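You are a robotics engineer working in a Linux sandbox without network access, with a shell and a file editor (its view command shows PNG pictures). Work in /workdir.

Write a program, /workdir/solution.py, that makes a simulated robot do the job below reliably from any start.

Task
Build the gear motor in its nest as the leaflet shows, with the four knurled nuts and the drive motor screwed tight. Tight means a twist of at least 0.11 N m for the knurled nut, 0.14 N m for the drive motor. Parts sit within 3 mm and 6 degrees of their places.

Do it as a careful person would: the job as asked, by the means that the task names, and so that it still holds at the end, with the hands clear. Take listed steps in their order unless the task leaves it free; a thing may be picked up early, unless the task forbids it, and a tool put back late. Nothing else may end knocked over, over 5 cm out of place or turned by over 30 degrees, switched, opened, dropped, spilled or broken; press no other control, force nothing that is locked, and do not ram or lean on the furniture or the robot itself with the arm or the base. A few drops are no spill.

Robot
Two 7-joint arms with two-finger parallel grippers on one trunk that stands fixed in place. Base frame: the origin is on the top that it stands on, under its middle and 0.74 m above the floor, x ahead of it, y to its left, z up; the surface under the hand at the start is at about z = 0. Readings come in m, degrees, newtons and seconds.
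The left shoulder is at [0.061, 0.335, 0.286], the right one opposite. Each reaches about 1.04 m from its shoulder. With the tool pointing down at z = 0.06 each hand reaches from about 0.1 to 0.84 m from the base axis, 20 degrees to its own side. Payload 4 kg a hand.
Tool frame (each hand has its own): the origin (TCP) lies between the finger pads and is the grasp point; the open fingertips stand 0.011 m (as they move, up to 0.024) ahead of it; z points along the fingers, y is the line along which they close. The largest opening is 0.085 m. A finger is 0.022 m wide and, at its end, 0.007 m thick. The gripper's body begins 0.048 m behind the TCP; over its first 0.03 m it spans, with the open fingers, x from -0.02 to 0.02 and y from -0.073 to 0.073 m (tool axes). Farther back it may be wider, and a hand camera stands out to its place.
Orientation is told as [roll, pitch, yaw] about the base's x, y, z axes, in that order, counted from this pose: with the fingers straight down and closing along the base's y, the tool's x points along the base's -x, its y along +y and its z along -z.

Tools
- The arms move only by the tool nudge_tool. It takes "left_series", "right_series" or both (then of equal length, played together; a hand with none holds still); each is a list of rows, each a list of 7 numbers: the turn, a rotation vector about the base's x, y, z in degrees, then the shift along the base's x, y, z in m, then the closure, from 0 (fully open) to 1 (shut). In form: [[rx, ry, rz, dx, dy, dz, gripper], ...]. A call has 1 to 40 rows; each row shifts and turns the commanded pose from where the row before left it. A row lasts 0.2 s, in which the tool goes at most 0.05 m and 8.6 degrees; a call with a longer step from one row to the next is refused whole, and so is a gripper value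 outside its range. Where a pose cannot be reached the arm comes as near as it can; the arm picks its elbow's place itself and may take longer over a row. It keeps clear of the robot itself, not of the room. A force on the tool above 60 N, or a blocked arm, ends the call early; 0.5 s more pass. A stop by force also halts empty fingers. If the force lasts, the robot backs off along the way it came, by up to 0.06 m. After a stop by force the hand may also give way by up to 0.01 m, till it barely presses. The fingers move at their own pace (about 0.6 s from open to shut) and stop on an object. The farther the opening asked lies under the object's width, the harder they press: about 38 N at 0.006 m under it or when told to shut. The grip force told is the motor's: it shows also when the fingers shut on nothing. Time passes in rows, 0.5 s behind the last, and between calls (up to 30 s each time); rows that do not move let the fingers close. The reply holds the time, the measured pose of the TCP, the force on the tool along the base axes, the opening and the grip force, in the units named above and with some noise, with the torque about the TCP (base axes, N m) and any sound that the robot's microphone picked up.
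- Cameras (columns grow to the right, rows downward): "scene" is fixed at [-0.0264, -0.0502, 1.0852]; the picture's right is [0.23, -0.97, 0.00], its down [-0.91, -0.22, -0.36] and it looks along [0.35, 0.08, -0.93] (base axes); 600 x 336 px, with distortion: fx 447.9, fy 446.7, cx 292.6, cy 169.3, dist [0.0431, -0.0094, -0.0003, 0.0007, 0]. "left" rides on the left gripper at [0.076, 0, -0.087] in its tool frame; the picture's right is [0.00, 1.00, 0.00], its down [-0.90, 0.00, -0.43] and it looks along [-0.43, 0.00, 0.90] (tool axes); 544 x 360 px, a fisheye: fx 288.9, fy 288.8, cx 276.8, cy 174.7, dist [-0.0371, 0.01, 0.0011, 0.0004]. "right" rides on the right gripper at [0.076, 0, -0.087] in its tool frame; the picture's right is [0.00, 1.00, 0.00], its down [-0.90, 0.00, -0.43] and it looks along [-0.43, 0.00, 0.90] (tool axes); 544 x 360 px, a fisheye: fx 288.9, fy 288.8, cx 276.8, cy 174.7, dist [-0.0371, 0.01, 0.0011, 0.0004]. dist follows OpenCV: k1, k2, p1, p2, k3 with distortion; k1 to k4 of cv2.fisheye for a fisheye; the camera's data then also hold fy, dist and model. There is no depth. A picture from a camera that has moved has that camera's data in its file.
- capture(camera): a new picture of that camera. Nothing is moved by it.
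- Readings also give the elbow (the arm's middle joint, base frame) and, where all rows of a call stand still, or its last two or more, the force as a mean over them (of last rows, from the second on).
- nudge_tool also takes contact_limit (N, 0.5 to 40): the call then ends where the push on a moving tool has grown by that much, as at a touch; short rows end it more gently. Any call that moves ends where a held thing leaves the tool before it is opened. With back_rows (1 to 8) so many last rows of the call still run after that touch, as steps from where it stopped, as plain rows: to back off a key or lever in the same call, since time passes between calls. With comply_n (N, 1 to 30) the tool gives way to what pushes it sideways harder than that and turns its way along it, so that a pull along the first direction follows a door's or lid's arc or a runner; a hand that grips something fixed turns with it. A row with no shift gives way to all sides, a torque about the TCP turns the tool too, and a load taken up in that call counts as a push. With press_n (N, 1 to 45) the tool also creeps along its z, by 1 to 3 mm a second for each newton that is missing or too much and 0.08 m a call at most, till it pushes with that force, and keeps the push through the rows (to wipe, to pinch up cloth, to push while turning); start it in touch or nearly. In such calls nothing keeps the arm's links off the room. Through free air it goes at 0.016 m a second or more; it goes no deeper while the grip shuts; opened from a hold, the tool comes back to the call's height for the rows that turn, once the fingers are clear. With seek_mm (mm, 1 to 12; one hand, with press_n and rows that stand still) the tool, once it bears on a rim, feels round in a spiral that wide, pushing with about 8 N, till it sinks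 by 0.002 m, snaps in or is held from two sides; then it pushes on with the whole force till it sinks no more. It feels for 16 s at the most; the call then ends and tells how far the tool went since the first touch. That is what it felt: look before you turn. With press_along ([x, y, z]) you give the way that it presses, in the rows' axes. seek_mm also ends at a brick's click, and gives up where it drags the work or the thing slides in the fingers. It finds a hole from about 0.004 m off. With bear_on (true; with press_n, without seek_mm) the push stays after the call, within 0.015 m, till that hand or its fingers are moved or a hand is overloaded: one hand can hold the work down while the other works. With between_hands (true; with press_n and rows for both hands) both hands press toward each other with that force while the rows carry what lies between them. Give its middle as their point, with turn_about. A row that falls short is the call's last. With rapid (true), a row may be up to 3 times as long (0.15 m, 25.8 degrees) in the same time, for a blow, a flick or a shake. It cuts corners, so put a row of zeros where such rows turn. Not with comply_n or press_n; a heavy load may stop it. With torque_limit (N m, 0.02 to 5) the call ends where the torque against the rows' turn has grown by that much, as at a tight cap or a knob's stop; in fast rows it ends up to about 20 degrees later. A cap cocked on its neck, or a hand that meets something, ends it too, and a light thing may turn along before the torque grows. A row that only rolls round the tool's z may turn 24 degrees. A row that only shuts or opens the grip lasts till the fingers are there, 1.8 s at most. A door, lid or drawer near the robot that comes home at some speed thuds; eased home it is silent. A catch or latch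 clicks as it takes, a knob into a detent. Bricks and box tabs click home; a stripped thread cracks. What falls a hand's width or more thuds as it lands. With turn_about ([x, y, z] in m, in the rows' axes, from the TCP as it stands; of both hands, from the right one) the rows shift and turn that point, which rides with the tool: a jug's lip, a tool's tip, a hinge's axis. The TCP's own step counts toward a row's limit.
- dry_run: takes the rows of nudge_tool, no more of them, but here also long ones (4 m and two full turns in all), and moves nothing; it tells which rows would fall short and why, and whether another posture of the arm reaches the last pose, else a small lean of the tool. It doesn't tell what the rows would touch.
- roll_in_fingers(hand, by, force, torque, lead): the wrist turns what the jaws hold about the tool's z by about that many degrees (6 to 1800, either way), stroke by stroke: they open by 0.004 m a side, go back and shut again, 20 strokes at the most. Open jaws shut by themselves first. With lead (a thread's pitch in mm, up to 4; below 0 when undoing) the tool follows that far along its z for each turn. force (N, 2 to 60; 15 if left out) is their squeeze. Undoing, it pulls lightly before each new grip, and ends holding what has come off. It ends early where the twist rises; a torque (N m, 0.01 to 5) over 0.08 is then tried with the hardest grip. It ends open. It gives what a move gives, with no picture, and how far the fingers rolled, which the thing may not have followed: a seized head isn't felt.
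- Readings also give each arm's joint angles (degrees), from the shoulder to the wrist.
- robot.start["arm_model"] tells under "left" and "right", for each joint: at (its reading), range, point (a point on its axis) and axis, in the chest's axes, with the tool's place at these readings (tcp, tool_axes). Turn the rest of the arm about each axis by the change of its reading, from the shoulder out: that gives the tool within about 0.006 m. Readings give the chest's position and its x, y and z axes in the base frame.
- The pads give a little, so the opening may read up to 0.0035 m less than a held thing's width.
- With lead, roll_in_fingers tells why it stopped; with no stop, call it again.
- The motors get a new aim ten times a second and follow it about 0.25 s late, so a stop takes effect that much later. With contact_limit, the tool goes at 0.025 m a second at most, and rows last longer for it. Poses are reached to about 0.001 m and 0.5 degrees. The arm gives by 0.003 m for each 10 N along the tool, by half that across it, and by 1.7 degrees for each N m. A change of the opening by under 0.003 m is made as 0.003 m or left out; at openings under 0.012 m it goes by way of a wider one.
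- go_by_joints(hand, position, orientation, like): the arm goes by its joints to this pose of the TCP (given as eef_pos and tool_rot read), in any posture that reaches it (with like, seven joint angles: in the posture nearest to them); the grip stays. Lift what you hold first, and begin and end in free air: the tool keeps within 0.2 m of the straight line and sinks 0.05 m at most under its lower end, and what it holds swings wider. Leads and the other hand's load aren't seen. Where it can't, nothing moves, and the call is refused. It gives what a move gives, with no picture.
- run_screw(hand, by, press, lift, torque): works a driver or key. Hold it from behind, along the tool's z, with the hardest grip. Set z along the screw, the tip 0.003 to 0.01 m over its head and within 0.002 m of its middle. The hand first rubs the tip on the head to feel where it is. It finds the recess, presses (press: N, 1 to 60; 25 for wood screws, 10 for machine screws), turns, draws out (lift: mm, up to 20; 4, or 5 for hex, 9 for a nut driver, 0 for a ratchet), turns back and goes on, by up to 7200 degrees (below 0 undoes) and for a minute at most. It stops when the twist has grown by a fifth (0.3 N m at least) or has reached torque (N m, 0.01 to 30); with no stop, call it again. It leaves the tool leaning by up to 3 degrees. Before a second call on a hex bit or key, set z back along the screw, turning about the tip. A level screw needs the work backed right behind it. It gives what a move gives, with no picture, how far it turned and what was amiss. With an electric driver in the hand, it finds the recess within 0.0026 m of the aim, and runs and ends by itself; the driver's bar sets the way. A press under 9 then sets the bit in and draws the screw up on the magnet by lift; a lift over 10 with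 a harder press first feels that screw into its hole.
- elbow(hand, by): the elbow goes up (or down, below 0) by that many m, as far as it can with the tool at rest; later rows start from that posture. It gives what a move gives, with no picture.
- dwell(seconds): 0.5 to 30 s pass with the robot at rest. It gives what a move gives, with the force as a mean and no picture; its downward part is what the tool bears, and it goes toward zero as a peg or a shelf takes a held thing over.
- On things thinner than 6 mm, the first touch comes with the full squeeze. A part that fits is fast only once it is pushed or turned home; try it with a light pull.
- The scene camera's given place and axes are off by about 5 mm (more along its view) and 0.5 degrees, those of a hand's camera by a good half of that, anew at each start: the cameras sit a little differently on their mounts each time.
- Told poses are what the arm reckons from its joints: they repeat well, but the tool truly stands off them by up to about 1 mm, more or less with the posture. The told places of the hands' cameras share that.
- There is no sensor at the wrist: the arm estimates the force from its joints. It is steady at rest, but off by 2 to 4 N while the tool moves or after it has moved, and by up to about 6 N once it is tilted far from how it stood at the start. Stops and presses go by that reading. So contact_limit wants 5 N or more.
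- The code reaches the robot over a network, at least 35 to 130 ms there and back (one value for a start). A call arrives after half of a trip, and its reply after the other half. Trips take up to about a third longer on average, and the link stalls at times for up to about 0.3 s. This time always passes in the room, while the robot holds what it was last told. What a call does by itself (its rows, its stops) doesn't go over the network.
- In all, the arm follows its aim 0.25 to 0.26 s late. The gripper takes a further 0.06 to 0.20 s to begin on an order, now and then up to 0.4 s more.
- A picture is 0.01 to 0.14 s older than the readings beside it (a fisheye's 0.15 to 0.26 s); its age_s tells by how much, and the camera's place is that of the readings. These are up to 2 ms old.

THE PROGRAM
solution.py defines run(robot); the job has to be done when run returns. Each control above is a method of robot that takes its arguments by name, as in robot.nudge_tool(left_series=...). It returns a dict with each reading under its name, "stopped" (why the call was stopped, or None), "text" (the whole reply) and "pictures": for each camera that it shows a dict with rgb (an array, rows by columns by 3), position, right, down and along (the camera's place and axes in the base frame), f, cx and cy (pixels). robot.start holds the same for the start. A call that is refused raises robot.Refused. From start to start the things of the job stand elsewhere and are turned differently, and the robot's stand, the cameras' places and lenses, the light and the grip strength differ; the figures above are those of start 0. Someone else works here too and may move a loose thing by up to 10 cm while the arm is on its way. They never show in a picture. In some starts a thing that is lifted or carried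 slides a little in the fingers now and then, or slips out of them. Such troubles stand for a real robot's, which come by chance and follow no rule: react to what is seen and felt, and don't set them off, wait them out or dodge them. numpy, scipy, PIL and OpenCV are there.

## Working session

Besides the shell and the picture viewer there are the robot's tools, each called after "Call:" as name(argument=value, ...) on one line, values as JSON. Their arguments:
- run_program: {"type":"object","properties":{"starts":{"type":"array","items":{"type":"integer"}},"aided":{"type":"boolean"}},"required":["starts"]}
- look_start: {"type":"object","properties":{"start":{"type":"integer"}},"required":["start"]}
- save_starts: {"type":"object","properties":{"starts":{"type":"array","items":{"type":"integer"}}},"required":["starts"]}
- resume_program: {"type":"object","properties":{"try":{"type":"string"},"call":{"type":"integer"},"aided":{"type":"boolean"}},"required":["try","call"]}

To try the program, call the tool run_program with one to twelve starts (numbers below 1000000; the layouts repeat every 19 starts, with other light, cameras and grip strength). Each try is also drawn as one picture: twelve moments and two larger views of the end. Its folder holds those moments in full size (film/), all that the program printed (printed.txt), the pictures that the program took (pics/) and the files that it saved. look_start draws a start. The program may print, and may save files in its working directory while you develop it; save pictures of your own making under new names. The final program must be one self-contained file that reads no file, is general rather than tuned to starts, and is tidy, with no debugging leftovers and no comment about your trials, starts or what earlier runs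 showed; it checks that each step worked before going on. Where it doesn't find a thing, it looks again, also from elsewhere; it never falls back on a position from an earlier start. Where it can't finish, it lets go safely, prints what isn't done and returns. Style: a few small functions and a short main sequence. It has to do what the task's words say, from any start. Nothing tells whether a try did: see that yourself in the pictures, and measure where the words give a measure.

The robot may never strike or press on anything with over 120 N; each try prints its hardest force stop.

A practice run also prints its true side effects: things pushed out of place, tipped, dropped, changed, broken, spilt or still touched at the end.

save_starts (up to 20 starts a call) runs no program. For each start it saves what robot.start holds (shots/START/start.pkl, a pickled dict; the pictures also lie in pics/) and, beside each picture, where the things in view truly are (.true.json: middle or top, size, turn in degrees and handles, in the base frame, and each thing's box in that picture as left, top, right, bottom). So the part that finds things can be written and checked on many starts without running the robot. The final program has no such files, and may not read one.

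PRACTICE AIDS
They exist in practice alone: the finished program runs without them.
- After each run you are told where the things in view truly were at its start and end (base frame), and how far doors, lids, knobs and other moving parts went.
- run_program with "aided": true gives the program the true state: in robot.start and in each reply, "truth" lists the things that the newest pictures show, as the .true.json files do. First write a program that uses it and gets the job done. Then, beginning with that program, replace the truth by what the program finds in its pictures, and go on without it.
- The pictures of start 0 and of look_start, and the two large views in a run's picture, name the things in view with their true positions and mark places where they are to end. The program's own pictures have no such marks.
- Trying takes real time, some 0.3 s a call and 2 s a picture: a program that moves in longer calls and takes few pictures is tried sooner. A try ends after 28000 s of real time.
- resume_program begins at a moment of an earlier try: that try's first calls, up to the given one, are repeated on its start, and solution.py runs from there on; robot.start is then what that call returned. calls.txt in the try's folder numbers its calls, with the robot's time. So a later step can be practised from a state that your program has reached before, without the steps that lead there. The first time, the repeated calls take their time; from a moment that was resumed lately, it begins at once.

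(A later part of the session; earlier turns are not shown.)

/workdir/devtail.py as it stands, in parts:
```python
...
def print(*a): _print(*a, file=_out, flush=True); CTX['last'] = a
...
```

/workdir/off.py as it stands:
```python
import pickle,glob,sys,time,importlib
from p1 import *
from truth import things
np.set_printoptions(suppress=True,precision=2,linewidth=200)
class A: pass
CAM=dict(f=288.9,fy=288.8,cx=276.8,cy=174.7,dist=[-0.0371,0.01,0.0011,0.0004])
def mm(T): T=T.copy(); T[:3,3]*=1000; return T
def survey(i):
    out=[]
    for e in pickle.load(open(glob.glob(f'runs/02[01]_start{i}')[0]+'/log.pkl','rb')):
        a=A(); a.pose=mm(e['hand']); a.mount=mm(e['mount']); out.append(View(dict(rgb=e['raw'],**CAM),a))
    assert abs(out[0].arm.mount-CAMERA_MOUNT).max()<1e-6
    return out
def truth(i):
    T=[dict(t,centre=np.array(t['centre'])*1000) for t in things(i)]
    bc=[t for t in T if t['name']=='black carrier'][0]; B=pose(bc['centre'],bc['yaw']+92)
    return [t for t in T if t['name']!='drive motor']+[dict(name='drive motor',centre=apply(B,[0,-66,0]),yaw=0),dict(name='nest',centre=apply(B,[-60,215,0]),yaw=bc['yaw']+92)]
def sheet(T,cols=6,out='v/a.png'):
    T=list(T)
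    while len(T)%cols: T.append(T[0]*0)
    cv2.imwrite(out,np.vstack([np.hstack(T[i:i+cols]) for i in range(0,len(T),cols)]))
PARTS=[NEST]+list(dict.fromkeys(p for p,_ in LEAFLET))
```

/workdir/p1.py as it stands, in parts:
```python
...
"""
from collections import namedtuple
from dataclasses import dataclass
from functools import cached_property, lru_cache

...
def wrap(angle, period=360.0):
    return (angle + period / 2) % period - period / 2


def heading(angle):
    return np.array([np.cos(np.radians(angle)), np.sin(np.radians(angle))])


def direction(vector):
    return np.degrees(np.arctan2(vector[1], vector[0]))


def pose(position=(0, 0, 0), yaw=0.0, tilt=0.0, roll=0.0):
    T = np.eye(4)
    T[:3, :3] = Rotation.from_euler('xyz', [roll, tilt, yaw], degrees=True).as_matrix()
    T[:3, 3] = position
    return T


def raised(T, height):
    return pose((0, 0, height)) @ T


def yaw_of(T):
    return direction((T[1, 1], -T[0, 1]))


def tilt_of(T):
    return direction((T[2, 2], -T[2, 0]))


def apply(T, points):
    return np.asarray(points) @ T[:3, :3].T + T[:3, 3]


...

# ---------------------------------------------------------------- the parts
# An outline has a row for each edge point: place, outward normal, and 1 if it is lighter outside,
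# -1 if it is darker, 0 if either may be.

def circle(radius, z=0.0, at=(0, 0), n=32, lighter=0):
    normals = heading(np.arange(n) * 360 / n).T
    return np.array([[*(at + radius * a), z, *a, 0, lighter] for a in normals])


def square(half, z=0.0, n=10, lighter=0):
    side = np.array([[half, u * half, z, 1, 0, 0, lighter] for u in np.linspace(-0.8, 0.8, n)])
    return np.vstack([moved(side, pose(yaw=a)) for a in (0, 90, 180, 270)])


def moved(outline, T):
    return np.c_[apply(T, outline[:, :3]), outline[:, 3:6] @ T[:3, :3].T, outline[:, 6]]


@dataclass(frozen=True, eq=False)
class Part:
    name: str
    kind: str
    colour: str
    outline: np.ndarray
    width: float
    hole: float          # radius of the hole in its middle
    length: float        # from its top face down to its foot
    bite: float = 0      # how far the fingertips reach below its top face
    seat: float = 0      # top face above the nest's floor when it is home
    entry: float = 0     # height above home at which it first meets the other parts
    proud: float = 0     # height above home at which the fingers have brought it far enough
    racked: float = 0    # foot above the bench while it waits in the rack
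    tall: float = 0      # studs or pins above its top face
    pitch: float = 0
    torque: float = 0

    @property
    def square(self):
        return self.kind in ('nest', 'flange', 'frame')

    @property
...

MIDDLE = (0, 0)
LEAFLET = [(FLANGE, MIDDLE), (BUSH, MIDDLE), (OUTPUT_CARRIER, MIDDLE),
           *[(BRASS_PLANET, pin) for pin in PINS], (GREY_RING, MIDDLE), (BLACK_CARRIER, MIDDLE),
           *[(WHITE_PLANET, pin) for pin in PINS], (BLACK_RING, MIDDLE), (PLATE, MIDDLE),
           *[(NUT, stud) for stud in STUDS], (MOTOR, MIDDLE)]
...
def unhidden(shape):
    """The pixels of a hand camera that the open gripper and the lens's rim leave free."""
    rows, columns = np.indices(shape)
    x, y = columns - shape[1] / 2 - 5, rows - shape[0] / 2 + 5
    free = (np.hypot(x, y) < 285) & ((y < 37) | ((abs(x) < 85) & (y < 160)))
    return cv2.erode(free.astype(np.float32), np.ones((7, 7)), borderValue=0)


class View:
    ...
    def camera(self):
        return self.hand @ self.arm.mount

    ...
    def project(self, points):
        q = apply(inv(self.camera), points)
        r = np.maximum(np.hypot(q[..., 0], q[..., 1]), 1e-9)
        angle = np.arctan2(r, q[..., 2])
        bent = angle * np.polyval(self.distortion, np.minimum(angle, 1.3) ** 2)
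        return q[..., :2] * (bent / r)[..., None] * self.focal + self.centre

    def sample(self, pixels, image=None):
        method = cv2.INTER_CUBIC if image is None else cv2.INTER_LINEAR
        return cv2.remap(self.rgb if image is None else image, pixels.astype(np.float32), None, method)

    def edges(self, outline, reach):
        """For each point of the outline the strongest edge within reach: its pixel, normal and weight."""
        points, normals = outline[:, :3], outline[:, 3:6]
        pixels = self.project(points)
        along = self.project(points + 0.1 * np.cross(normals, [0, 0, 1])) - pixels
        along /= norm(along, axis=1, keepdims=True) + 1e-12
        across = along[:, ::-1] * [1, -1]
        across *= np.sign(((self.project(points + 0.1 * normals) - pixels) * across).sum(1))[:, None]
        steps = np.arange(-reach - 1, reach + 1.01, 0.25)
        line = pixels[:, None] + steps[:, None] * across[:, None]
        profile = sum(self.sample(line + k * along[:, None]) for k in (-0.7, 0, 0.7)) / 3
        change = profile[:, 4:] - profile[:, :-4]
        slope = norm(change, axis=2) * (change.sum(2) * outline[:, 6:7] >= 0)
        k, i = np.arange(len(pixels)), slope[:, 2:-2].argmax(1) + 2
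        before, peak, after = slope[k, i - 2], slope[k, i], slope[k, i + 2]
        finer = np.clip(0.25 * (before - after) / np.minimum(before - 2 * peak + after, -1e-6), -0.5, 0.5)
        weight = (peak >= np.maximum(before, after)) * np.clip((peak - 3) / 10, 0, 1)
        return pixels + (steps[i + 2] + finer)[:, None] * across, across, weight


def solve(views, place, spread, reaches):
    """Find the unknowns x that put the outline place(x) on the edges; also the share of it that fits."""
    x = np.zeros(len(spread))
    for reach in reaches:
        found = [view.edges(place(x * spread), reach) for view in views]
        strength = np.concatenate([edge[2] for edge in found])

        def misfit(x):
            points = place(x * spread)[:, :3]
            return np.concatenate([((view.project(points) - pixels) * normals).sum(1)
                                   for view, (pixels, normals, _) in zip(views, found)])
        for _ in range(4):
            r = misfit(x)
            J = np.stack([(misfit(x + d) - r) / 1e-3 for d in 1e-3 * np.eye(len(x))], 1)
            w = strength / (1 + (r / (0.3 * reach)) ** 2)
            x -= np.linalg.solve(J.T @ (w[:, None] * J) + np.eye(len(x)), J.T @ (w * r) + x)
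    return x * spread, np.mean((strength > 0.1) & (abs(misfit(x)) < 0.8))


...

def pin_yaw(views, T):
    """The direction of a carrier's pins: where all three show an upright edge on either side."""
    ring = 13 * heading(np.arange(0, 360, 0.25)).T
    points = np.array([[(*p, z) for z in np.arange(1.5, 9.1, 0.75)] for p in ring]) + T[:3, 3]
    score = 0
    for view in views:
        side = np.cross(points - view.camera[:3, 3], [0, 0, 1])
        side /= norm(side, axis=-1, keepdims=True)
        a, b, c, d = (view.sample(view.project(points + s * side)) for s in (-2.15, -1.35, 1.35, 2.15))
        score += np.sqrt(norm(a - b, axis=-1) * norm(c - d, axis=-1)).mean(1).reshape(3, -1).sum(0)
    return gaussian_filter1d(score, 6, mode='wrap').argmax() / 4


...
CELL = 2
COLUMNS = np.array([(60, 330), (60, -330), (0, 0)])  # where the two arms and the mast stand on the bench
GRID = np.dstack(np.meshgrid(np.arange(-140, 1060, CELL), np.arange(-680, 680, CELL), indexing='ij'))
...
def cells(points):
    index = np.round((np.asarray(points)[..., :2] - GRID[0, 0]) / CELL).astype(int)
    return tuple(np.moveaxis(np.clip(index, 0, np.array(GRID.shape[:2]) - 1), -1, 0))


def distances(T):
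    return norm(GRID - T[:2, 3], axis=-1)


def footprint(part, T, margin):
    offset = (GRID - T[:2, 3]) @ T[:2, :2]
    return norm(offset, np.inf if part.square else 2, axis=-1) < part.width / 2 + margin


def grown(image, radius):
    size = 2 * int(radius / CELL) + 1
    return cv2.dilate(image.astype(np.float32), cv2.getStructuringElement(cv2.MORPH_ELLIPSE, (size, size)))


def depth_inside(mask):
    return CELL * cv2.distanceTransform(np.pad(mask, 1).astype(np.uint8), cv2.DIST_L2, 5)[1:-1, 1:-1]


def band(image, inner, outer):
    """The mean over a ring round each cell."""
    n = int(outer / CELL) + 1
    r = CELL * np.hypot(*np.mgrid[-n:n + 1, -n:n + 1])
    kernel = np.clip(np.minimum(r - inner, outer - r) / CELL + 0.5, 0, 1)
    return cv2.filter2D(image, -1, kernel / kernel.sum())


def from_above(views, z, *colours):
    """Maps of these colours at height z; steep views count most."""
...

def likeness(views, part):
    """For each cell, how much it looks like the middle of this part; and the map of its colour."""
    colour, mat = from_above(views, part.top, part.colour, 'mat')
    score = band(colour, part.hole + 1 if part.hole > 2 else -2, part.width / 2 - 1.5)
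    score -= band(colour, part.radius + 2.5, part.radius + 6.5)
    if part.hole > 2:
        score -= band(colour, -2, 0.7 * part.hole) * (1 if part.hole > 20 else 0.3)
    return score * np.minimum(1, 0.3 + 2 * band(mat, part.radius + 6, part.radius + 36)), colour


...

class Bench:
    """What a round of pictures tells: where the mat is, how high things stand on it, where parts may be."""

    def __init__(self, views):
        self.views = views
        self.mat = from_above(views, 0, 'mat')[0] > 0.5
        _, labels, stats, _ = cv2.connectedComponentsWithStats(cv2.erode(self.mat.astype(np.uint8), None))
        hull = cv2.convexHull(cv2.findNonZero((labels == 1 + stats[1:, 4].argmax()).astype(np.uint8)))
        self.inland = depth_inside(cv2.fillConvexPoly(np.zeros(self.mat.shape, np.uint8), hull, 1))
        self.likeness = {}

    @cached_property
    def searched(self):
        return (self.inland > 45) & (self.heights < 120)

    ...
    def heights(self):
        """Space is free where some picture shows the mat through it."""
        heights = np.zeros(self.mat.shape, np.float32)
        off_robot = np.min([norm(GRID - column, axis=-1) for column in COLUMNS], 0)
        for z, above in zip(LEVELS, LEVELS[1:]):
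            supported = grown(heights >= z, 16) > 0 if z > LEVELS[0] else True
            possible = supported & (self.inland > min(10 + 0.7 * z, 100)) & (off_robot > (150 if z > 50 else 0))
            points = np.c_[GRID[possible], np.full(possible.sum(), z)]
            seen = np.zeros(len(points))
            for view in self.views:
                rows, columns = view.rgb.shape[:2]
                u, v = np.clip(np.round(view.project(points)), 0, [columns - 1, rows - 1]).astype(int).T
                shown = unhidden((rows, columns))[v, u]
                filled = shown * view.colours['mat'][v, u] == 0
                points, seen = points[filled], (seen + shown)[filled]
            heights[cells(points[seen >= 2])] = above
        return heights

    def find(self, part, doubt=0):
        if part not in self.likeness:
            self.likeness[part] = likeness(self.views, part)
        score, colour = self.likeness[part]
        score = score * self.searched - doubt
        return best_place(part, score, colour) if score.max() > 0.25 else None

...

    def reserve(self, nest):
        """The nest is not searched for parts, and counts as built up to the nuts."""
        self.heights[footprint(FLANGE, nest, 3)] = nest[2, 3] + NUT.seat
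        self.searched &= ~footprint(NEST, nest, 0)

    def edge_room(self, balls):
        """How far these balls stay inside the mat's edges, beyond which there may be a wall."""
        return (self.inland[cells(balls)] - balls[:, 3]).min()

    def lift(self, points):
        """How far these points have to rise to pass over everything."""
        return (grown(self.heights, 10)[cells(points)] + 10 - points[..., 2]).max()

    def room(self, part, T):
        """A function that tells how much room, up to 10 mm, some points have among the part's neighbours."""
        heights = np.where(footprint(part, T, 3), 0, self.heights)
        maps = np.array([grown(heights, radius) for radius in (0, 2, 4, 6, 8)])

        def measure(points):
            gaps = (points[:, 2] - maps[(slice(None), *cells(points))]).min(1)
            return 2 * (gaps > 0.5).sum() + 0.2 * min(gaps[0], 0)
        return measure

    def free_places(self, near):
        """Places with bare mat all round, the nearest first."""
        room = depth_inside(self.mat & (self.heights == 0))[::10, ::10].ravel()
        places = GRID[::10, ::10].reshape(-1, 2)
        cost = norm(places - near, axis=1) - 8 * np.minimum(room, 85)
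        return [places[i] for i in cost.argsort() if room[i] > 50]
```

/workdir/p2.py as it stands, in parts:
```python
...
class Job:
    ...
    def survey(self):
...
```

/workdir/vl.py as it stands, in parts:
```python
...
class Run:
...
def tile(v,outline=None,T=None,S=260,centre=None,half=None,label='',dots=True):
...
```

View /workdir/v/a.png

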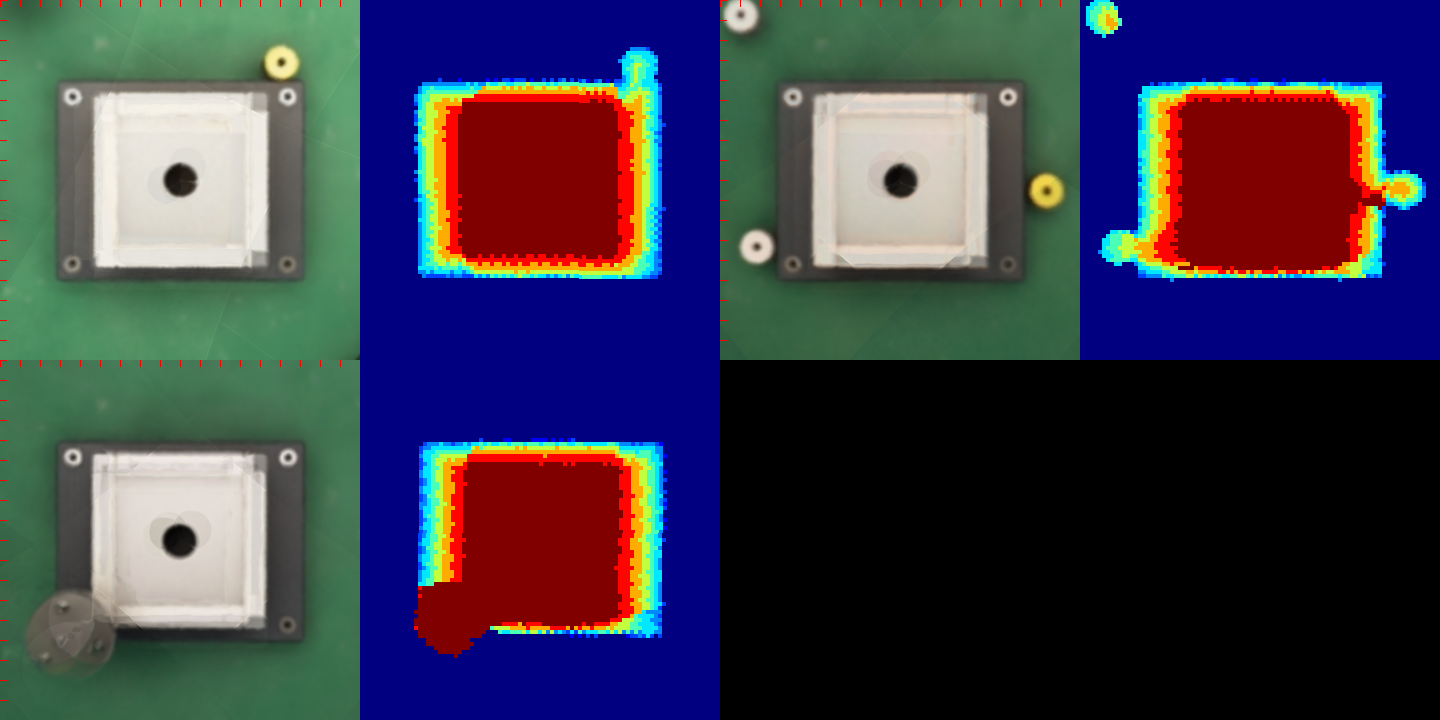

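```bash
cd /workdir; cp p1.py old/p1_v23.py; cp p2.py old/p2_v23.py; cp devtail.py old/devtail_v23.py; python - <<'E'
s=open('p1.py').read()
a=s.index('# ---------------------------------------------------------------- the parts'); b=s.index('MIDDLE = (0, 0)')
s=s[:a]+'''# ---------------------------------------------------------------- the parts
# An outline has a row for each edge point: place, outward normal, tangent, and 1 if it is lighter
# outside, -1 if it is darker, 0 if either may be.

def circle(radius, z=0.0, at=(0, 0), n=32, lighter=0):
    normals = heading(np.arange(n) * 360 / n).T
    return np.array([[*(at + radius * a), z, *a, 0, -a[1], a[0], 0, lighter] for a in normals])


def square(half, z=0.0, n=10, lighter=0):
    side = np.array([[half, u * half, z, 1, 0, 0, 0, 1, 0, lighter] for u in np.linspace(-0.8, 0.8, n)])
    return np.vstack([moved(side, pose(yaw=a)) for a in (0, 90, 180, 270)])


def moved(outline, T):
    return np.c_[apply(T, outline[:, :3]), outline[:, 3:6] @ T[:3, :3].T, outline[:, 6:9] @ T[:3, :3].T, outline[:, 9]]


class Solid(namedtuple('Solid', 'radius top bottom at square', defaults=((0, 0), False))):
    """An upright cylinder or square block."""

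    def rims(self):
        return np.vstack([square(self.radius, z) if self.square else circle(self.radius, z, self.at, int(2.6 * self.radius))
                          for z in (self.top, self.bottom)])

    def flanks(self, eye):
        side = heading(direction(eye) + 90)
        return [[*(self.at + self.radius * normal), z, *normal, 0, 0, 0, 1, 0] for normal in (side, -side)
                for z in np.arange(self.bottom + 1, self.top, 2) if not self.square]

    def contains(self, points):
        across = norm(points[..., :2] - self.at, np.inf if self.square else 2, axis=-1)
        return (across < self.radius - 0.2) & (points[..., 2] < self.top - 0.2) & (points[..., 2] > self.bottom + 0.2)


@dataclass(frozen=True, eq=False)
class Part:
    name: str
    kind: str
    colour: str
    outline: np.ndarray  # of its top face
    solids: list         # the widest first
    hole: float          # radius of the hole in its middle
    rests: tuple = (0,)  # the tilts at which it can lie on the bench
    bite: float = 0      # how far the fingertips reach below its top face
    seat: float = 0      # top face above the nest's floor when it is home
    entry: float = 0     # height above home at which it first meets the other parts
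    guided: float = 0    # height above home below which it is in, and may be let go
    proud: float = 0     # height above home to which the fingers bring it
    racked: float = 0    # foot above the bench while it waits in the rack
    tall: float = 0      # studs or pins above its top face
    pitch: float = 0
    torque: float = 0

    @property
    def square(self):
        return self.solids[0].square

    @property
    def width(self):
        return 2 * self.solids[0].radius

    @property
    def radius(self):
        return self.width / 2 * (2 ** 0.5 if self.square else 1)

    @property
    def length(self):
        return -min(solid.bottom for solid in self.solids)

    @property
    def waist(self):
        """The point at which it is taken when it lies."""
        return np.array([0, 0, max(self.solids[0].bottom / 2, -14)])

    @cached_property
    def rims(self):
        return np.vstack([solid.rims() for solid in self.solids])

    def resting(self, place, yaw=0, tilt=0):
        """Its pose on the bench, with the waist over this place."""
        T = pose((0, 0, 0), yaw, tilt)
        lowest = min(apply(T, self.rims[:, :3])[:, 2].min(), self.tall * T[2, 2])
        return pose((*(place - apply(T, self.waist)[:2]), -lowest)) @ T

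    def contour(self, eye):
        """The edges that are seen from this point, given in the part's frame."""
        outline = np.vstack([self.rims, *[row for solid in self.solids for row in solid.flanks(eye)]])
        rays = outline[:, None, :3] + np.arange(1, 60, 1.5)[:, None] * eye / norm(eye)
        return outline[~np.any([solid.contains(rays).any(1) for solid in self.solids], 0)]


def turned(*steps):
    """The solids of a round part, from the radius and length of each step."""
    levels = -np.cumsum([0, *[length for _, length in steps]])
    return [Solid(radius, top, bottom) for (radius, _), top, bottom in zip(steps, levels, levels[1:])]


def block(width, length):
    return [Solid(width / 2, 0, -length, square=True)]


STUDS = np.array([(22, 22), (-22, -22), (22, -22), (-22, 22)])
PINS = 13 * heading(np.array([0, 120, 240])).T
STUD_TOP = 71
PEDESTAL = (50, 62, 8)  # half length, half width and height of the plate that the nest stands on

BOLT_HOLES = np.vstack([circle(2.3, at=stud, n=12, lighter=1) for stud in STUDS])
RING = np.vstack([square(28), circle(21.7), BOLT_HOLES])
PLANET = np.vstack([circle(8), circle(2, n=16, lighter=1)])
NEST_HOLE = circle(7.8, n=64, lighter=1)

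NEST = Part('nest', 'nest', 'white', np.vstack([square(39.1, 3.6, 6, -1), square(28.5, 3.6, 6), NEST_HOLE]),
            block(78, 32), hole=7.8)
FLANGE = Part('output flange', 'flange', 'steel', np.vstack([square(28), circle(8, lighter=1)]),
              block(56, 16) + [Solid(2, 55, 0, stud) for stud in STUDS],
              hole=8, rests=(0, 90, 180), bite=9, seat=16, entry=5, guided=2, tall=55)
BUSH = Part('bronze bush', 'bush', 'gold', np.vstack([circle(11), circle(4.2, n=20, lighter=1)]), turned((11, 6), (8, 12)),
            hole=4.2, rests=(0, 75, 90, 180), bite=5, seat=22, entry=13, guided=8, proud=6.6)
OUTPUT_CARRIER = Part('output carrier', 'carrier', 'steel', circle(18.2, n=48), turned((19, 6.5), (4, 37)),
                      hole=0, rests=(0, 68, 141, 180), bite=6, seat=27, entry=39, guided=30, tall=9.5)
BRASS_PLANET = Part('brass planet gear', 'planet', 'gold', PLANET, turned((8, 10)),
                    hole=2, rests=(0, 90), bite=4.5, seat=37.3, entry=10, guided=7, proud=5)
GREY_RING = Part('grey ring gear', 'frame', 'steel', RING, block(56, 23),
                 hole=21.7, rests=(0, 90), bite=16, seat=39, entry=55, guided=48)
BLACK_CARRIER = Part('black carrier', 'carrier', 'black', circle(19, n=48), turned((19, 4), (5.5, 10)),
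                     hole=0, rests=(0, 36, 141, 180), bite=3.2, seat=43.2, entry=11, guided=4, racked=36.6, tall=9.5)
WHITE_PLANET = Part('white planet gear', 'planet', 'white', PLANET, turned((8, 10)),
                    hole=2, rests=(0, 90), bite=4.5, seat=53.4, entry=10, guided=7, proud=5)
BLACK_RING = Part('black ring gear', 'frame', 'black', RING, block(56, 16),
                  hole=21.7, rests=(0, 90), bite=12, seat=55, entry=32, guided=25)
PLATE = Part('motor plate', 'frame', 'blue', np.vstack([square(28), circle(8.4, 1.7, lighter=1), BOLT_HOLES]), block(56, 9),
             hole=8.4, bite=7, seat=64, entry=16, guided=9)
NUT = Part('knurled nut', 'screw', 'red', np.vstack([circle(7.3), circle(2, n=16, lighter=1)]), turned((7.5, 14)),
           hole=2, rests=(0, 90), bite=9.5, seat=78, entry=7, guided=5.6, proud=4.3, pitch=0.7, torque=0.18)
MOTOR = Part('drive motor', 'screw', 'black', circle(14, n=48), turned((14, 38), (8, 7), (5, 14)),
             hole=0, rests=(90,), bite=20, seat=104, entry=21, guided=5.5, proud=3.5, racked=24, tall=2,
             pitch=1.0, torque=0.25)

'''+s[b:]
s=s.replace("0.1 * np.cross(normals, [0, 0, 1])) - pixels","0.1 * outline[:, 6:9]) - pixels").replace("outline[:, 6:7] >= 0","outline[:, 9:] >= 0")
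a=s.index('def solve('); b=s.index('def pin_yaw')
s=s[:a]+'''def solve(views, outlines, place, spread, reaches):
    """Find the unknowns x at whose pose place(x) each view's outline lies on edges; also the share that does."""
    x = np.zeros(len(spread))
    for reach in reaches:
        found = [view.edges(moved(outline, place(x * spread)), reach) for view, outline in zip(views, outlines)]
        strength = np.concatenate([edge[2] for edge in found])

        def misfit(x):
            T = place(x * spread)
            return np.concatenate([((view.project(apply(T, outline[:, :3])) - pixels) * normals).sum(1)
                                   for view, outline, (pixels, normals, _) in zip(views, outlines, found)])
        for _ in range(4):
            r = misfit(x)
            J = np.stack([(misfit(x + d) - r) / 1e-3 for d in 1e-3 * np.eye(len(x))], 1)
            w = strength / (1 + (r / (0.3 * reach)) ** 2)
            x -= np.linalg.solve(J.T @ (w[:, None] * J) + np.eye(len(x)), J.T @ (w * r) + x)
    return x * spread, np.mean((strength > 0.1) & (abs(misfit(x)) < 0.8))


def fit(views, outlines, guess, spread):
    """The pose near a guess that suits the views; spread says how far x, y, z, yaw and tilt may be off."""
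    def place(x):
        return pose(guess[:3, 3] + x[:3], yaw_of(guess) + x[3], tilt_of(guess) + x[4])
    x, quality = solve(views, outlines, place, spread, (4, 2.5, 1.5, 1.5))
    return place(x), quality


def sharpest(views, outlines, T, shifts, blur=0.6):
    """T, shifted so that the pictures have most contrast across the outlines; and that contrast."""
    score = 0
    for view, outline in zip(views, outlines):
        outline = moved(outline, T)
        inner, outer = (view.sample(view.project(outline[:, :3] + s * outline[:, 3:6] + shifts[:, None])) for s in (-blur, blur))
        contrast = norm(outer - inner, axis=-1) * ((outer - inner).sum(-1) * outline[:, 9] >= 0)
        score += np.sqrt(np.minimum(contrast, 50)).mean(1)
    return pose(shifts[score.argmax()]) @ T, score.max()


def sideways(reach, step):
    steps = np.arange(-reach // step, reach // step + 1) * step
    return np.array([(x, y, 0) for x in steps for y in steps if np.hypot(x, y) <= reach])


def upward(low, high):
    return np.outer(np.arange(low, high, 0.25), (0, 0, 1))


def make_out(views, part, place):
    """How the part lies on the bench near this place, if it may have fallen over; and how well that fits."""
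    def contours(T):
        return [part.contour(apply(inv(T), view.camera[:3, 3])) for view in views]
    results = []
    for tilt in part.rests:
        poses = [part.resting(place, yaw, tilt) for yaw in range(0, 360 if tilt % 180 else 90 if part.square else 1, 12)]
        guesses = [sharpest(views, contours(T), T, sideways(18, 2), 1.5) for T in poses]
        for T, _ in sorted(guesses, key=lambda guess: -guess[1])[:3]:
            free = tilt % 180 > 0
            for _ in range(2):
                T, quality = fit(views, contours(T), T, (3, 3, 0, 6 * (free or part.square), 0.1 * free))
            results.append((T, quality))
    return max(results, key=lambda result: result[1])


'''+s[b:]
a=s.index('def footprint('); b=s.index('def grown')
s=s[:a]+'''def covered(points, margin):
    """The cells under the convex hull of these points."""
    hull = cv2.convexHull(np.transpose(cells(points)[::-1]).astype(np.int32))
    return grown(cv2.fillConvexPoly(np.zeros(GRID.shape[:2], np.uint8), hull, 1), margin) > 0


def footprint(part, T, margin):
    return covered(apply(T, part.rims[:, :3]), margin)


'''+s[b:]
open('p1.py','w').write(s)
E
grep -n "part.top\|NEST.top" p1.py p2.py | cut -c1-140
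```

```text
p1.py:428:    colour, mat = from_above(views, part.top, part.colour, 'mat')
p1.py:438:    T = pose((*GRID[np.unravel_index(score.argmax(), score.shape)], part.top))
p2.py:393:        support = min((0, PEDESTAL)[:len(guesses)], key=lambda z: abs(seen[2, 3] - part.top - z))
p2.py:394:        if quality < 0.3 or abs(seen[2, 3] - part.top - support) > 3:
p2.py:396:        seen[2, 3] = part.top + support + arm.nest[2, 3] - NEST.top
```

```bash
cd /workdir; python - <<'E'
s=open('p1.py').read()
a=s.index('def likeness('); b=s.index('class Bench')
s=s[:a]+'''def likeness(views, part, z):
    """For each cell, how much it looks like the middle of the part's top face at height z; and its colour."""
    colour, mat = from_above(views, z, part.colour, 'mat')
    score = band(colour, part.hole + 1 if part.hole > 2 else -2, part.width / 2 - 1.5)
    score -= band(colour, part.radius + 2.5, part.radius + 6.5)
    if part.hole > 2:
        score -= band(colour, -2, 0.7 * part.hole) * (1 if part.hole > 20 else 0.3)
    return score * np.minimum(1, 0.3 + 2 * band(mat, part.radius + 6, part.radius + 36)), colour


def patches(views, part):
    """For each cell, how much it looks like a patch of the part's colour and about its size."""
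    colour, mat = from_above(views, part.width / 2, part.colour, 'mat')
    size = np.hypot(part.width, part.solids[0].bottom) / 2
    score = band(colour, -2, 0.4 * part.width) - band(colour, size + 3, size + 12)
    return score * np.minimum(1, 0.3 + 1.5 * band(mat, size + 3, size + 30))


def best_place(part, z, score, colour):
    """The rough pose of the part at the best cell; a square's yaw comes from its corners."""
    T = pose((*GRID[np.unravel_index(score.argmax(), score.shape)], z))
    if not part.square:
        return T
    corners = abs(distances(T[:2, 3]) / (part.width / 2) - 1.2) < 0.2
    angles = np.radians(direction((GRID[corners] - T[:2, 3]).T))
    return T @ pose(yaw=np.angle((colour[corners] * np.exp(4j * angles)).sum(), deg=True) / 4 - 45)


'''+s[b:]
s=s.replace('''def distances(T):
    return norm(GRID - T[:2, 3], axis=-1)''','''def distances(place):
    return norm(GRID - place, axis=-1)''')
s=s.replace("np.min([norm(GRID - column, axis=-1) for column in COLUMNS], 0)","np.min([distances(column) for column in COLUMNS], 0)")
open('p1.py','w').write(s)
E
cat > t_a.py <<'E'
from vl import *
ims=[]
r=Run('023_start10')
for V,c in ((survey(13),(489,-173)),([r.view(i) for i in r.L['maps'][2]['views']],(407,174))):
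    B=Bench(V); sc=patches(V,OUTPUT_CARRIER)*B.searched
    col=from_above(V,19,'steel','mat')
    out=[]
    for k in range(8):
        p=GRID[np.unravel_index(sc.argmax(),sc.shape)]; out.append(f'{p}{sc.max():.2f}'); sc[distances(p)<30]=0
    print(c,*out)
    near=sorted([v for v in V if unhidden((360,544))[tuple(np.clip(v.project(np.array([*c,15.]))[::-1].astype(int),0,(359,543)))]>0],key=lambda v:norm(v.camera[:2,3]-c))[:3]
    t=time.time(); T,q=make_out(near,OUTPUT_CARRIER,np.array(c)); print(T[:3,3],yaw_of(T),tilt_of(T),q,time.time()-t)
    for v in near:
        v.raw=v.rgb.astype(np.uint8); ims.append(tile(v,OUTPUT_CARRIER.contour(apply(inv(T),v.camera[:3,3])),T,300))
    i,j=cells(c); ims.append(cv2.resize((np.dstack([col[0],col[1],col[0]])[i-25:i+25,j-25:j+25]*255).astype(np.uint8),(300,300)))
sheet(ims,4)
E
python t_a.py
```

```text
(489, -173) [ 480 -172]0.80 [ 402 -134]0.55 [292 260]0.52 [316 284]0.51 [290 310]0.51 [ 572 -234]0.51 [ 398 -302]0.51 [120 174]0.50
[ 477.86 -171.75   11.96] 157.86333935678795 140.99809110137562 0.41581632653061223 1.6943869590759277
(407, 174) [ 400 -132]0.60 [ 400 -298]0.55 [324 184]0.54 [358 188]0.53 [ 20 518]0.53 [  10 -526]0.52 [ 526 -230]0.52 [364 156]0.51
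[424.81 175.62  20.05] 2.5424358504282125 68.03783306210018 0.7225433526011561 1.8009214401245117
```

View /workdir/v/a.png

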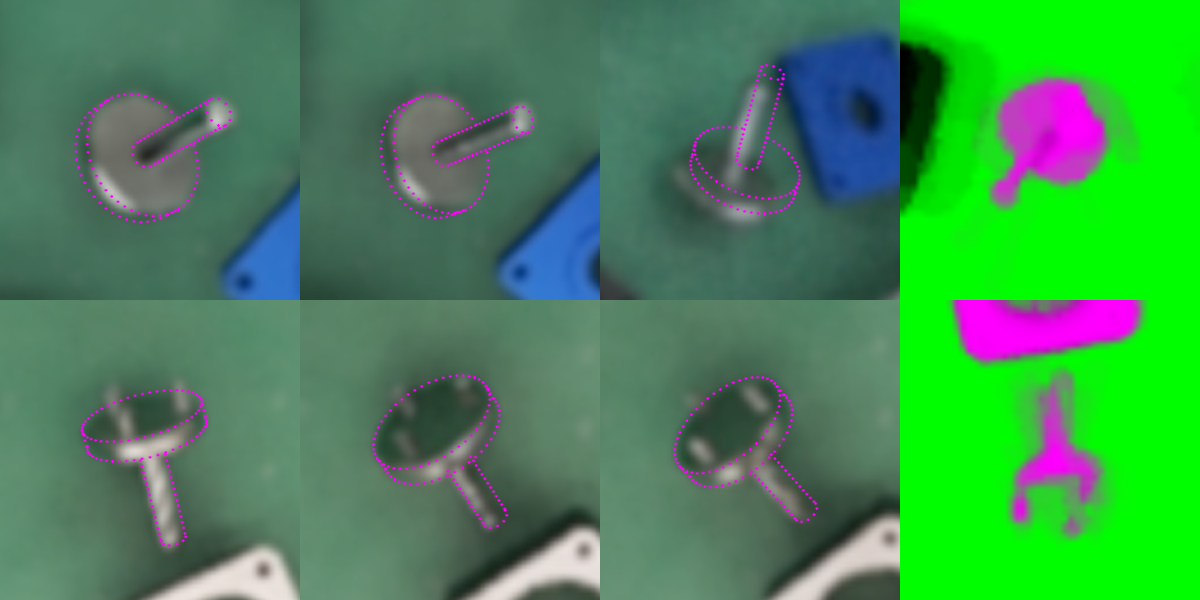

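```bash
cd /workdir; cat > t_a.py <<'E'
from vl import *
def ortho(views,N,z,k=3):
    g=np.dstack(np.meshgrid(np.arange(10,110,1/k),np.arange(-340,-110,1/k),indexing='ij')); P=apply(N,np.dstack([g,np.zeros(g.shape[:2])])); P[...,2]=z
    tot=0;W=1e-4
    for v in views:
        px=v.project(P); ray=v.camera[:3,3]-P; w=v.sample(px,unhidden((360,544)))*(ray[...,2]/norm(ray,axis=-1))**30
        tot=tot+w[...,None]*v.sample(px); W=W+w
    return tot/W[...,None]
ims=[]
r=Run('023_start0'); m=r.L['maps'][1]; N=m['nests'][0]; V=[r.view(i) for i in m['views']]
for z in (8,36.6):
    im=ortho(V,N,z).clip(0,255).astype(np.uint8)[...,::-1].copy()
    for a in range(0,700,30): cv2.line(im,(a,0),(a,8),(0,0,255)); cv2.line(im,(0,a),(8,a),(0,0,255))
    ims.append(im)
ims=[np.vstack(ims)]+[np.vstack([tile(r.view(i),centre=(400,-260,40),half=130,S=300) for i in j]) for j in ((70,116),(117,118))]
cv2.imwrite('v/a.png',np.hstack(ims))
Q={}
for d in sorted(glob.glob('runs/023_start*')):
    r=Run(d[5:])
    for a,b in zip(r.fits,r.fits[1:]):
        if b['tag']=='sight' and len(b['views'])==2 and len(a['views'])==1: Q.setdefault(b['step'],[]).append((b['q'],b['T'][2,3]-b['guess'][2,3]))
for k,q in Q.items(): q=np.array(q); print(k,np.sort(q[:,0])[:6],np.sort(q[:,1])[[0,1,-2,-1]])
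E
python t_a.py
```

```text
output flange [0.85 0.87 0.88 0.91 0.92 0.93] [0.15 0.16 0.55 0.65]
bronze bush [0.74 0.75 0.83 0.85 0.88 0.89] [-3.05 -0.06  0.65  0.65]
output carrier [0.15 0.16 0.41 0.46 0.48 0.49] [-2.43 -0.07  0.65  1.34]
brass planet gear [0.27 0.33 0.34 0.35 0.39 0.77] [-0.16  0.15  0.85  1.05]
grey ring gear [0.88 0.89 0.91 0.96 0.97 0.98] [-6.37 -0.16  0.66  0.85]
black carrier [0.71 0.71 0.8  0.8  0.82 0.83] [0.16 0.16 0.66 0.66]
white planet gear [0.79 0.9  0.91 0.92 0.94 0.94] [0.15 0.15 0.85 1.34]
black ring gear [0.82 0.89 0.93 0.95 0.95 0.96] [0.16 0.25 0.66 0.85]
motor plate [0.78 0.83 0.84 0.94 0.94 0.96] [-0.16  0.15  0.85  0.85]
knurled nut [0.88 0.94 0.96 0.96 0.97 0.98] [-0.16 -0.16  0.85  0.85]
drive motor [0.76 0.77 0.78 0.81 0.85 0.88] [-0.16  0.15  0.38  0.65]
```

View /workdir/v/a.png

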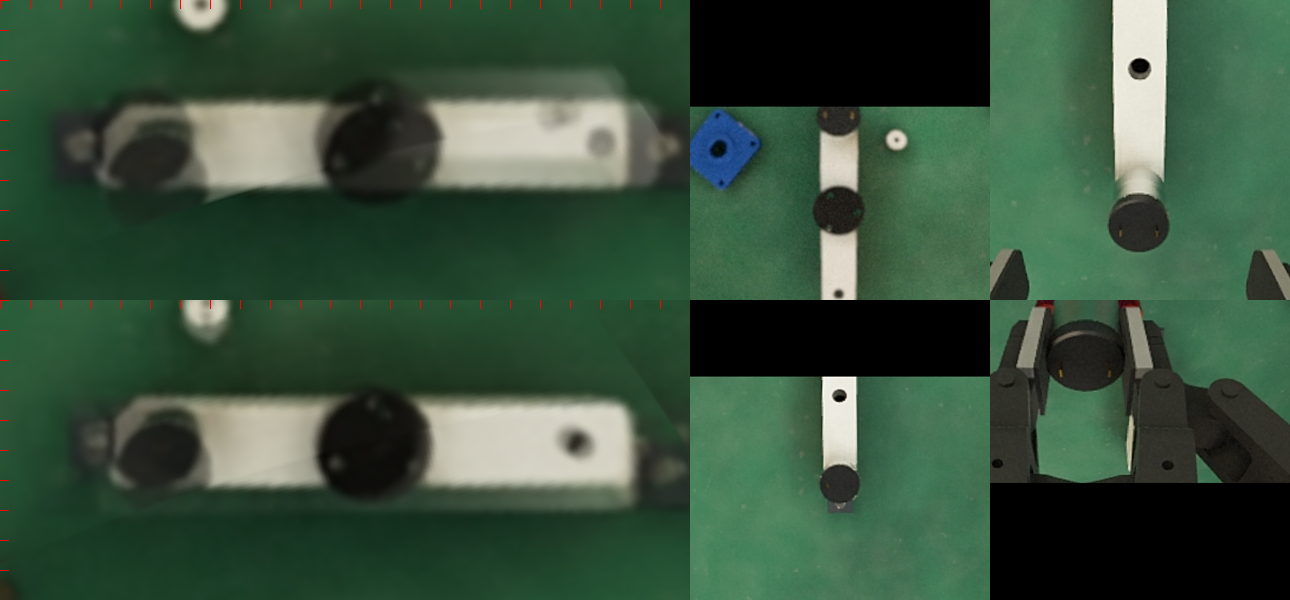

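```bash
cd /workdir; python - <<'E'
s=open('p1.py').read()
a=s.index('def patches('); b=s.index('def best_place(')
s=s[:a]+s[b:]
s=s.replace('''        self.likeness = {}

''','''        self.likeness = {}
        self.fixed = np.zeros(self.mat.shape, np.float32)  # heights of the nest, built up, and of its plate
        self.known = np.zeros(self.mat.shape, bool)        # the nest's plate and the rack

''')
a=s.index('    def find(self, part, doubt=0):'); b=s.index('    def edge_room(')
s=s[:a]+'''    def reserve(self, nest):
        """Put the nest into the map as it is known to be."""
        x, y = np.moveaxis((GRID - nest[:2, 3]) @ nest[:2, :2], -1, 0)
        out = np.maximum(abs(x), abs(y))
        plate = (abs(x) < PEDESTAL[0]) & (abs(y) < PEDESTAL[1])
        self.fixed[:] = np.select([out < 30, out < 40, plate], [NEST.length + NUT.seat, NEST.length + 4, PEDESTAL[2]])
        self.known = plate | (abs(x - RACK[0]) < 16) & (abs(y - RACK[1]) < 110)
        self.heights[plate] = 0
        self.searched &= out > 40

    def find(self, part, count=1):
        """The likeliest poses of the part, standing upright on the bench or in the rack."""
        top = part.racked + part.length
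        if part not in self.likeness:
            self.likeness[part] = likeness(self.views, part, top)
        score, colour = self.likeness[part]
        score, found = score * self.searched, []
        while len(found) < count and score.max() > 0.25:
            T = best_place(part, top, score, colour)
            found.append(raised(T, self.fixed[cells(T[:3, 3])]))
            score[footprint(part, T, 4)] = 0
        return found

    def strays(self, part, others):
        """The places of small things that are none of the other parts, those of this part's colour first."""
        colour, mat = from_above(self.views, 10, part.colour, 'mat')
        things = (mat < 0.6) & (self.inland > 45) & (grown(self.known, 6) == 0)
        for other in set(others) - {part}:
            for T in self.find(other, others.count(other)):
                things &= ~footprint(other, T, 6)
        count, labels = cv2.connectedComponents(grown(things, 4).astype(np.uint8))
        patches = [things & (labels == i) for i in range(1, count)]
        patches = [patch for patch in patches if 0.15 < patch.sum() * (CELL / part.width) ** 2 < 3.5]
        return [GRID[patch].mean(0) for patch in sorted(patches, key=lambda patch: -colour[patch].sum())]

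    def take(self, part, T):
        self.heights[footprint(part, T, 4)] = 0
        self.searched &= ~footprint(part, T, 0)

'''+s[b:]
s=s.replace("return (grown(self.heights, 10)[cells(points)]","return (grown(np.maximum(self.heights, self.fixed), 10)[cells(points)]")
s=s.replace("heights = np.where(footprint(part, T, 3), 0, self.heights)","heights = np.maximum(np.where(footprint(part, T, 3), 0, self.heights), self.fixed)")
s=s.replace("room = depth_inside(self.mat & (self.heights == 0))","room = depth_inside(self.mat & (self.heights == 0) & ~self.known)")
s=s.replace("that the nest stands on\n","that the nest stands on\nRACK = (60, -215)       # its middle, from the nest\n")
s=s.replace("from collections import namedtuple\n","from collections import namedtuple\nfrom contextlib import suppress\n")
open('p1.py','w').write(s)
E
cat > t_a.py <<'E'
from vl import *
r=Run('023_start10'); rest=[p for p,_ in LEAFLET]
def nest_of(B):
    nest,motor=B.find(NEST)[0],B.find(MOTOR)[0]; back=direction((motor-nest)[:2,3])+90
    return pose(nest[:3,3],back+wrap(yaw_of(nest)-back,90))
B=Bench([r.view(i) for i in r.L['maps'][2]['views']]); B.reserve(r.L['maps'][2]['nests'][0]); t=time.time(); print((407,174),B.strays(OUTPUT_CARRIER,rest[2:]),time.time()-t)
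for s in (13,8,4,1):
    B=Bench(survey(s)); B.reserve(nest_of(B))
    for p in (OUTPUT_CARRIER,NUT,MOTOR): print(s,p.name,[t['centre'][:2] for t in truth(s) if t['name']==p.name][:1],np.round(B.strays(p,rest)).tolist())
E
python t_a.py
```

```text
(407, 174) [array([  7.82, 530.75]), array([   2.24, -534.01]), array([409.02, 177.12])] 7.791522026062012
13 output carrier [array([ 489., -173.])] [[482.0, -175.0], [-8.0, -529.0], [-6.0, 527.0], [376.0, -219.0]]
13 knurled nut [array([ 370., -469.])] [[160.0, -385.0], [356.0, -405.0], [367.0, -472.0], [308.0, -162.0], [69.0, 208.0], [262.0, 304.0], [501.0, -191.0]]
13 drive motor [array([ 400., -281.])] [[-6.0, 527.0], [376.0, -220.0], [-8.0, -529.0], [69.0, 208.0]]
8 output carrier [array([768., -18.])] [[790.0, 1.0], [658.0, 73.0], [920.0, 298.0]]
8 knurled nut [array([ 867., -217.])] [[871.0, -221.0], [529.0, 9.0], [652.0, 109.0], [653.0, -202.0], [658.0, 73.0], [826.0, 383.0], [892.0, -114.0]]
8 drive motor [array([731.,  50.])] [[793.0, 11.0], [658.0, 73.0]]
4 output carrier [array([ 243., -257.])] [[-5.0, 524.0], [235.0, -255.0], [-1.0, -522.0], [376.0, -215.0]]
4 knurled nut [array([ 131., -286.])] [[130.0, -284.0], [302.0, -229.0], [309.0, -286.0], [541.0, -169.0], [219.0, -257.0]]
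4 drive motor [array([ 400., -281.])] [[-5.0, 524.0], [-1.0, -522.0], [376.0, -215.0], [219.0, -257.0]]
1 output carrier [array([ 268., -117.])] [[262.0, -122.0], [-4.0, 523.0], [376.0, -56.0], [377.0, 35.0]]
1 knurled nut [array([255., 227.])] [[451.0, 169.0], [256.0, 226.0], [332.0, -75.0], [240.0, 8.0], [-4.0, 523.0], [247.0, -129.0], [376.0, -56.0], [377.0, 35.0]]
1 drive motor [array([400., -81.])] [[-4.0, 523.0], [376.0, -56.0], [377.0, 35.0], [247.0, -129.0]]
```

```bash
cd /workdir; cat > t_a.py <<'E'
from vl import *
for d in sorted(glob.glob('runs/023_start*')):
    r=Run(d[5:]); N=yaw_of(r.L['maps'][-1]['nests'][0])
    for name in ('output carrier','black carrier'):
        seq=[]
        for e in r.meta:
            for t in e['truth'] or []:
                if t['name']==name:
                    k=(e['step'] or '')[:7]+':'+e['tag'][:4]; v=wrap(t['yaw']-N+90,120)
                    if not seq or abs(seq[-1][1]-v)>0.5: seq.append((k,v))
        if len(seq)>1: print(d[14:],name[:6],' '.join(f'{k}={v:.0f}' for k,v in seq))
E
python t_a.py; grep -h -A1 "fit inspect" runs/023_start*/log.txt | grep pins | cut -c10-60 | tr '\n' ';'; grep -A32 "== black carrier" runs/023_start1/log.txt | grep -v -E "sight|TRUE" | cut -c1-110
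```

```text
0 output :surv=47 output :sits=-1 brass p:insp=2 knurled:sigh=-0 knurled:sigh=2 drive m:sigh=-0
0 black  :surv=-2 black c:sits=2 knurled:sigh=1 knurled:sigh=-0 knurled:sigh=2 drive m:sigh=-0
1 output :surv=25 output :sits=1 output :insp=0 brass p:insp=-3 brass p:insp=1 white p:insp=2 knurled:sigh=3 knurled:sigh=0 knurled:sigh=2 drive m:sigh=1
1 black  :surv=-2 black c:sits=4 white p:insp=6 white p:insp=7 white p:insp=8 knurled:sigh=9 knurled:sigh=6 knurled:sigh=8 drive m:sigh=7
10 output :surv=11 output :sigh=31 output :sigh=-47
11 output :surv=-55 output :sits=-1 brass p:insp=-0 black r:insp=-1
11 black  :surv=-2 black c:sits=1 white p:insp=3 knurled:sigh=2
3 output :surv=-25 output :sits=-0
4 output :surv=-7 output :sits=-2 brass p:insp=-1 brass p:insp=-0 knurled:sigh=-1 knurled:sigh=-2 knurled:sigh=-0 drive m:sigh=-1
4 black  :surv=-2 black c:sits=-1 white p:insp=-2 knurled:sigh=-4 knurled:sigh=-2 drive m:sigh=-3
5 output :surv=-0 output :insp=1
6 output :surv=30 output :sits=0 brass p:insp=-1 brass p:insp=0 knurled:sigh=-1 knurled:sigh=0 drive m:sigh=1
6 black  :surv=-2 black c:sits=0 white p:insp=-3 black r:insp=-2 knurled:sigh=-3 knurled:sigh=-2
7 output :surv=-42 output :sits=-0 output :insp=-9 brass p:insp=-15 brass p:sigh=-18 brass p:sigh=-31 brass p:sigh=-40 brass p:insp=60 brass p:sigh=-52 brass p:sigh=-56
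9 output :surv=-27 output :sits=-1 output :sigh=-31 output :sits=-2 knurled:sigh=-3 knurled:sigh=-5
9 black  :surv=-2 black c:sits=-0 knurled:sigh=-1 knurled:sigh=-2 knurled:sigh=-4 drive m:sigh=-3
pins 60.25 [60.75, 57.0, 60.25, 56.5];pins 62.75 [63.75, 62.0, 62.25, 62.5];pins 60.75 [63.5, 60.5, 60.75, 59.75];pins 69.25 [61.0, 56.0, 70.75, 68.5];pins 60.25 [63.0, 59.25, 55.75, 62.25];pins 62.75 [69.0, 51.5, 70.0, 62.75];pins 60.0 [57.5, 60.25, 56.5, 62.25];pins 58.5 [56.25, 59.5, 58.5, 58.5];pins 58.5 [56.0, 62.0, 50.5, 59.75];pins 61.25 [63.25, 60.25, 61.25, 60.75];pins 61.0 [61.25, 60.0, 61.75, 63.5];pins 61.0 [55.25, 60.5, 60.25, 62.75];pins 52.25 [55.75, 53.5, 50.25, 52.25];pins 58.0 [57.0, 58.5, 58.75, 54.75];pins 60.0 [61.25, 57.0, 59.0, 64.0];  625 == black carrier real 655
  625   plan [400.  -16.   50.6] y-0.0 left tw-44 t-0 direct room 2.0 m190
  634    pins 54.75 [53.75, 49.25]
  634   plan [400.78 -14.74  50.85] y54.8 left tw-50 t-0 direct room 2.0 m191
  640    pins 54.5 [54.0, 45.75]
  645    lower pick left -0.09 [ 1.2 -0.6 -0.4] [ 0.1 -0.2]
  653   picked w38.0 f 31.2 [ -0.26   0.   -19.15] y-30.0
  656    held v78 q0.40 [-0.47 -0.23 -0.  ] lean [ 0. -0.]
  656    held v78 q0.83 [ 1.39 -0.07 -2.03] lean [-6.81  0.02]
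  665    lower insert left 0.70 [ 0.4  0.9 -1.7] [ 0.5 -0.3]
  685    fit inspect v82 q0.45 d [-0.09 -0.01  0.52] y0.0 z76.0
  685    pins 69.25 [61.0, 56.0, 70.75, 68.5]
in place: black carrier
  685 == white planet gear real 721
  685   plan [314.   4.  10.] y-0.0 left tw-53 t-0 direct room 10.0 m177
  702    lower pick left -0.20 [ 0.8  0.8 -1. ] [-0.2 -0.3]
  703   picked w14.8 f 24.4 [ -0.01   0.   -19.25] y0.0
  711    held v85 q0.85 [ 0.86 -0.17 -0.  ] lean [-0. -0.]
  711    held v85 q0.82 [ 0.37 -0.17  0.72] lean [ 0.7  -0.07]
  717    lower insert left -0.40 [ 1.6  0.2 -0.5] [0.1 0. ]
  723    fit inspect v86 q0.85 d [-0.66  1.06  0.  ] y-0.0 z85.6
in place: white planet gear
  723 == white planet gear real 771
  723   plan [274. 150.  10.] y-0.0 left tw-109 t-0 RESTAGE room 4.0 m43
```

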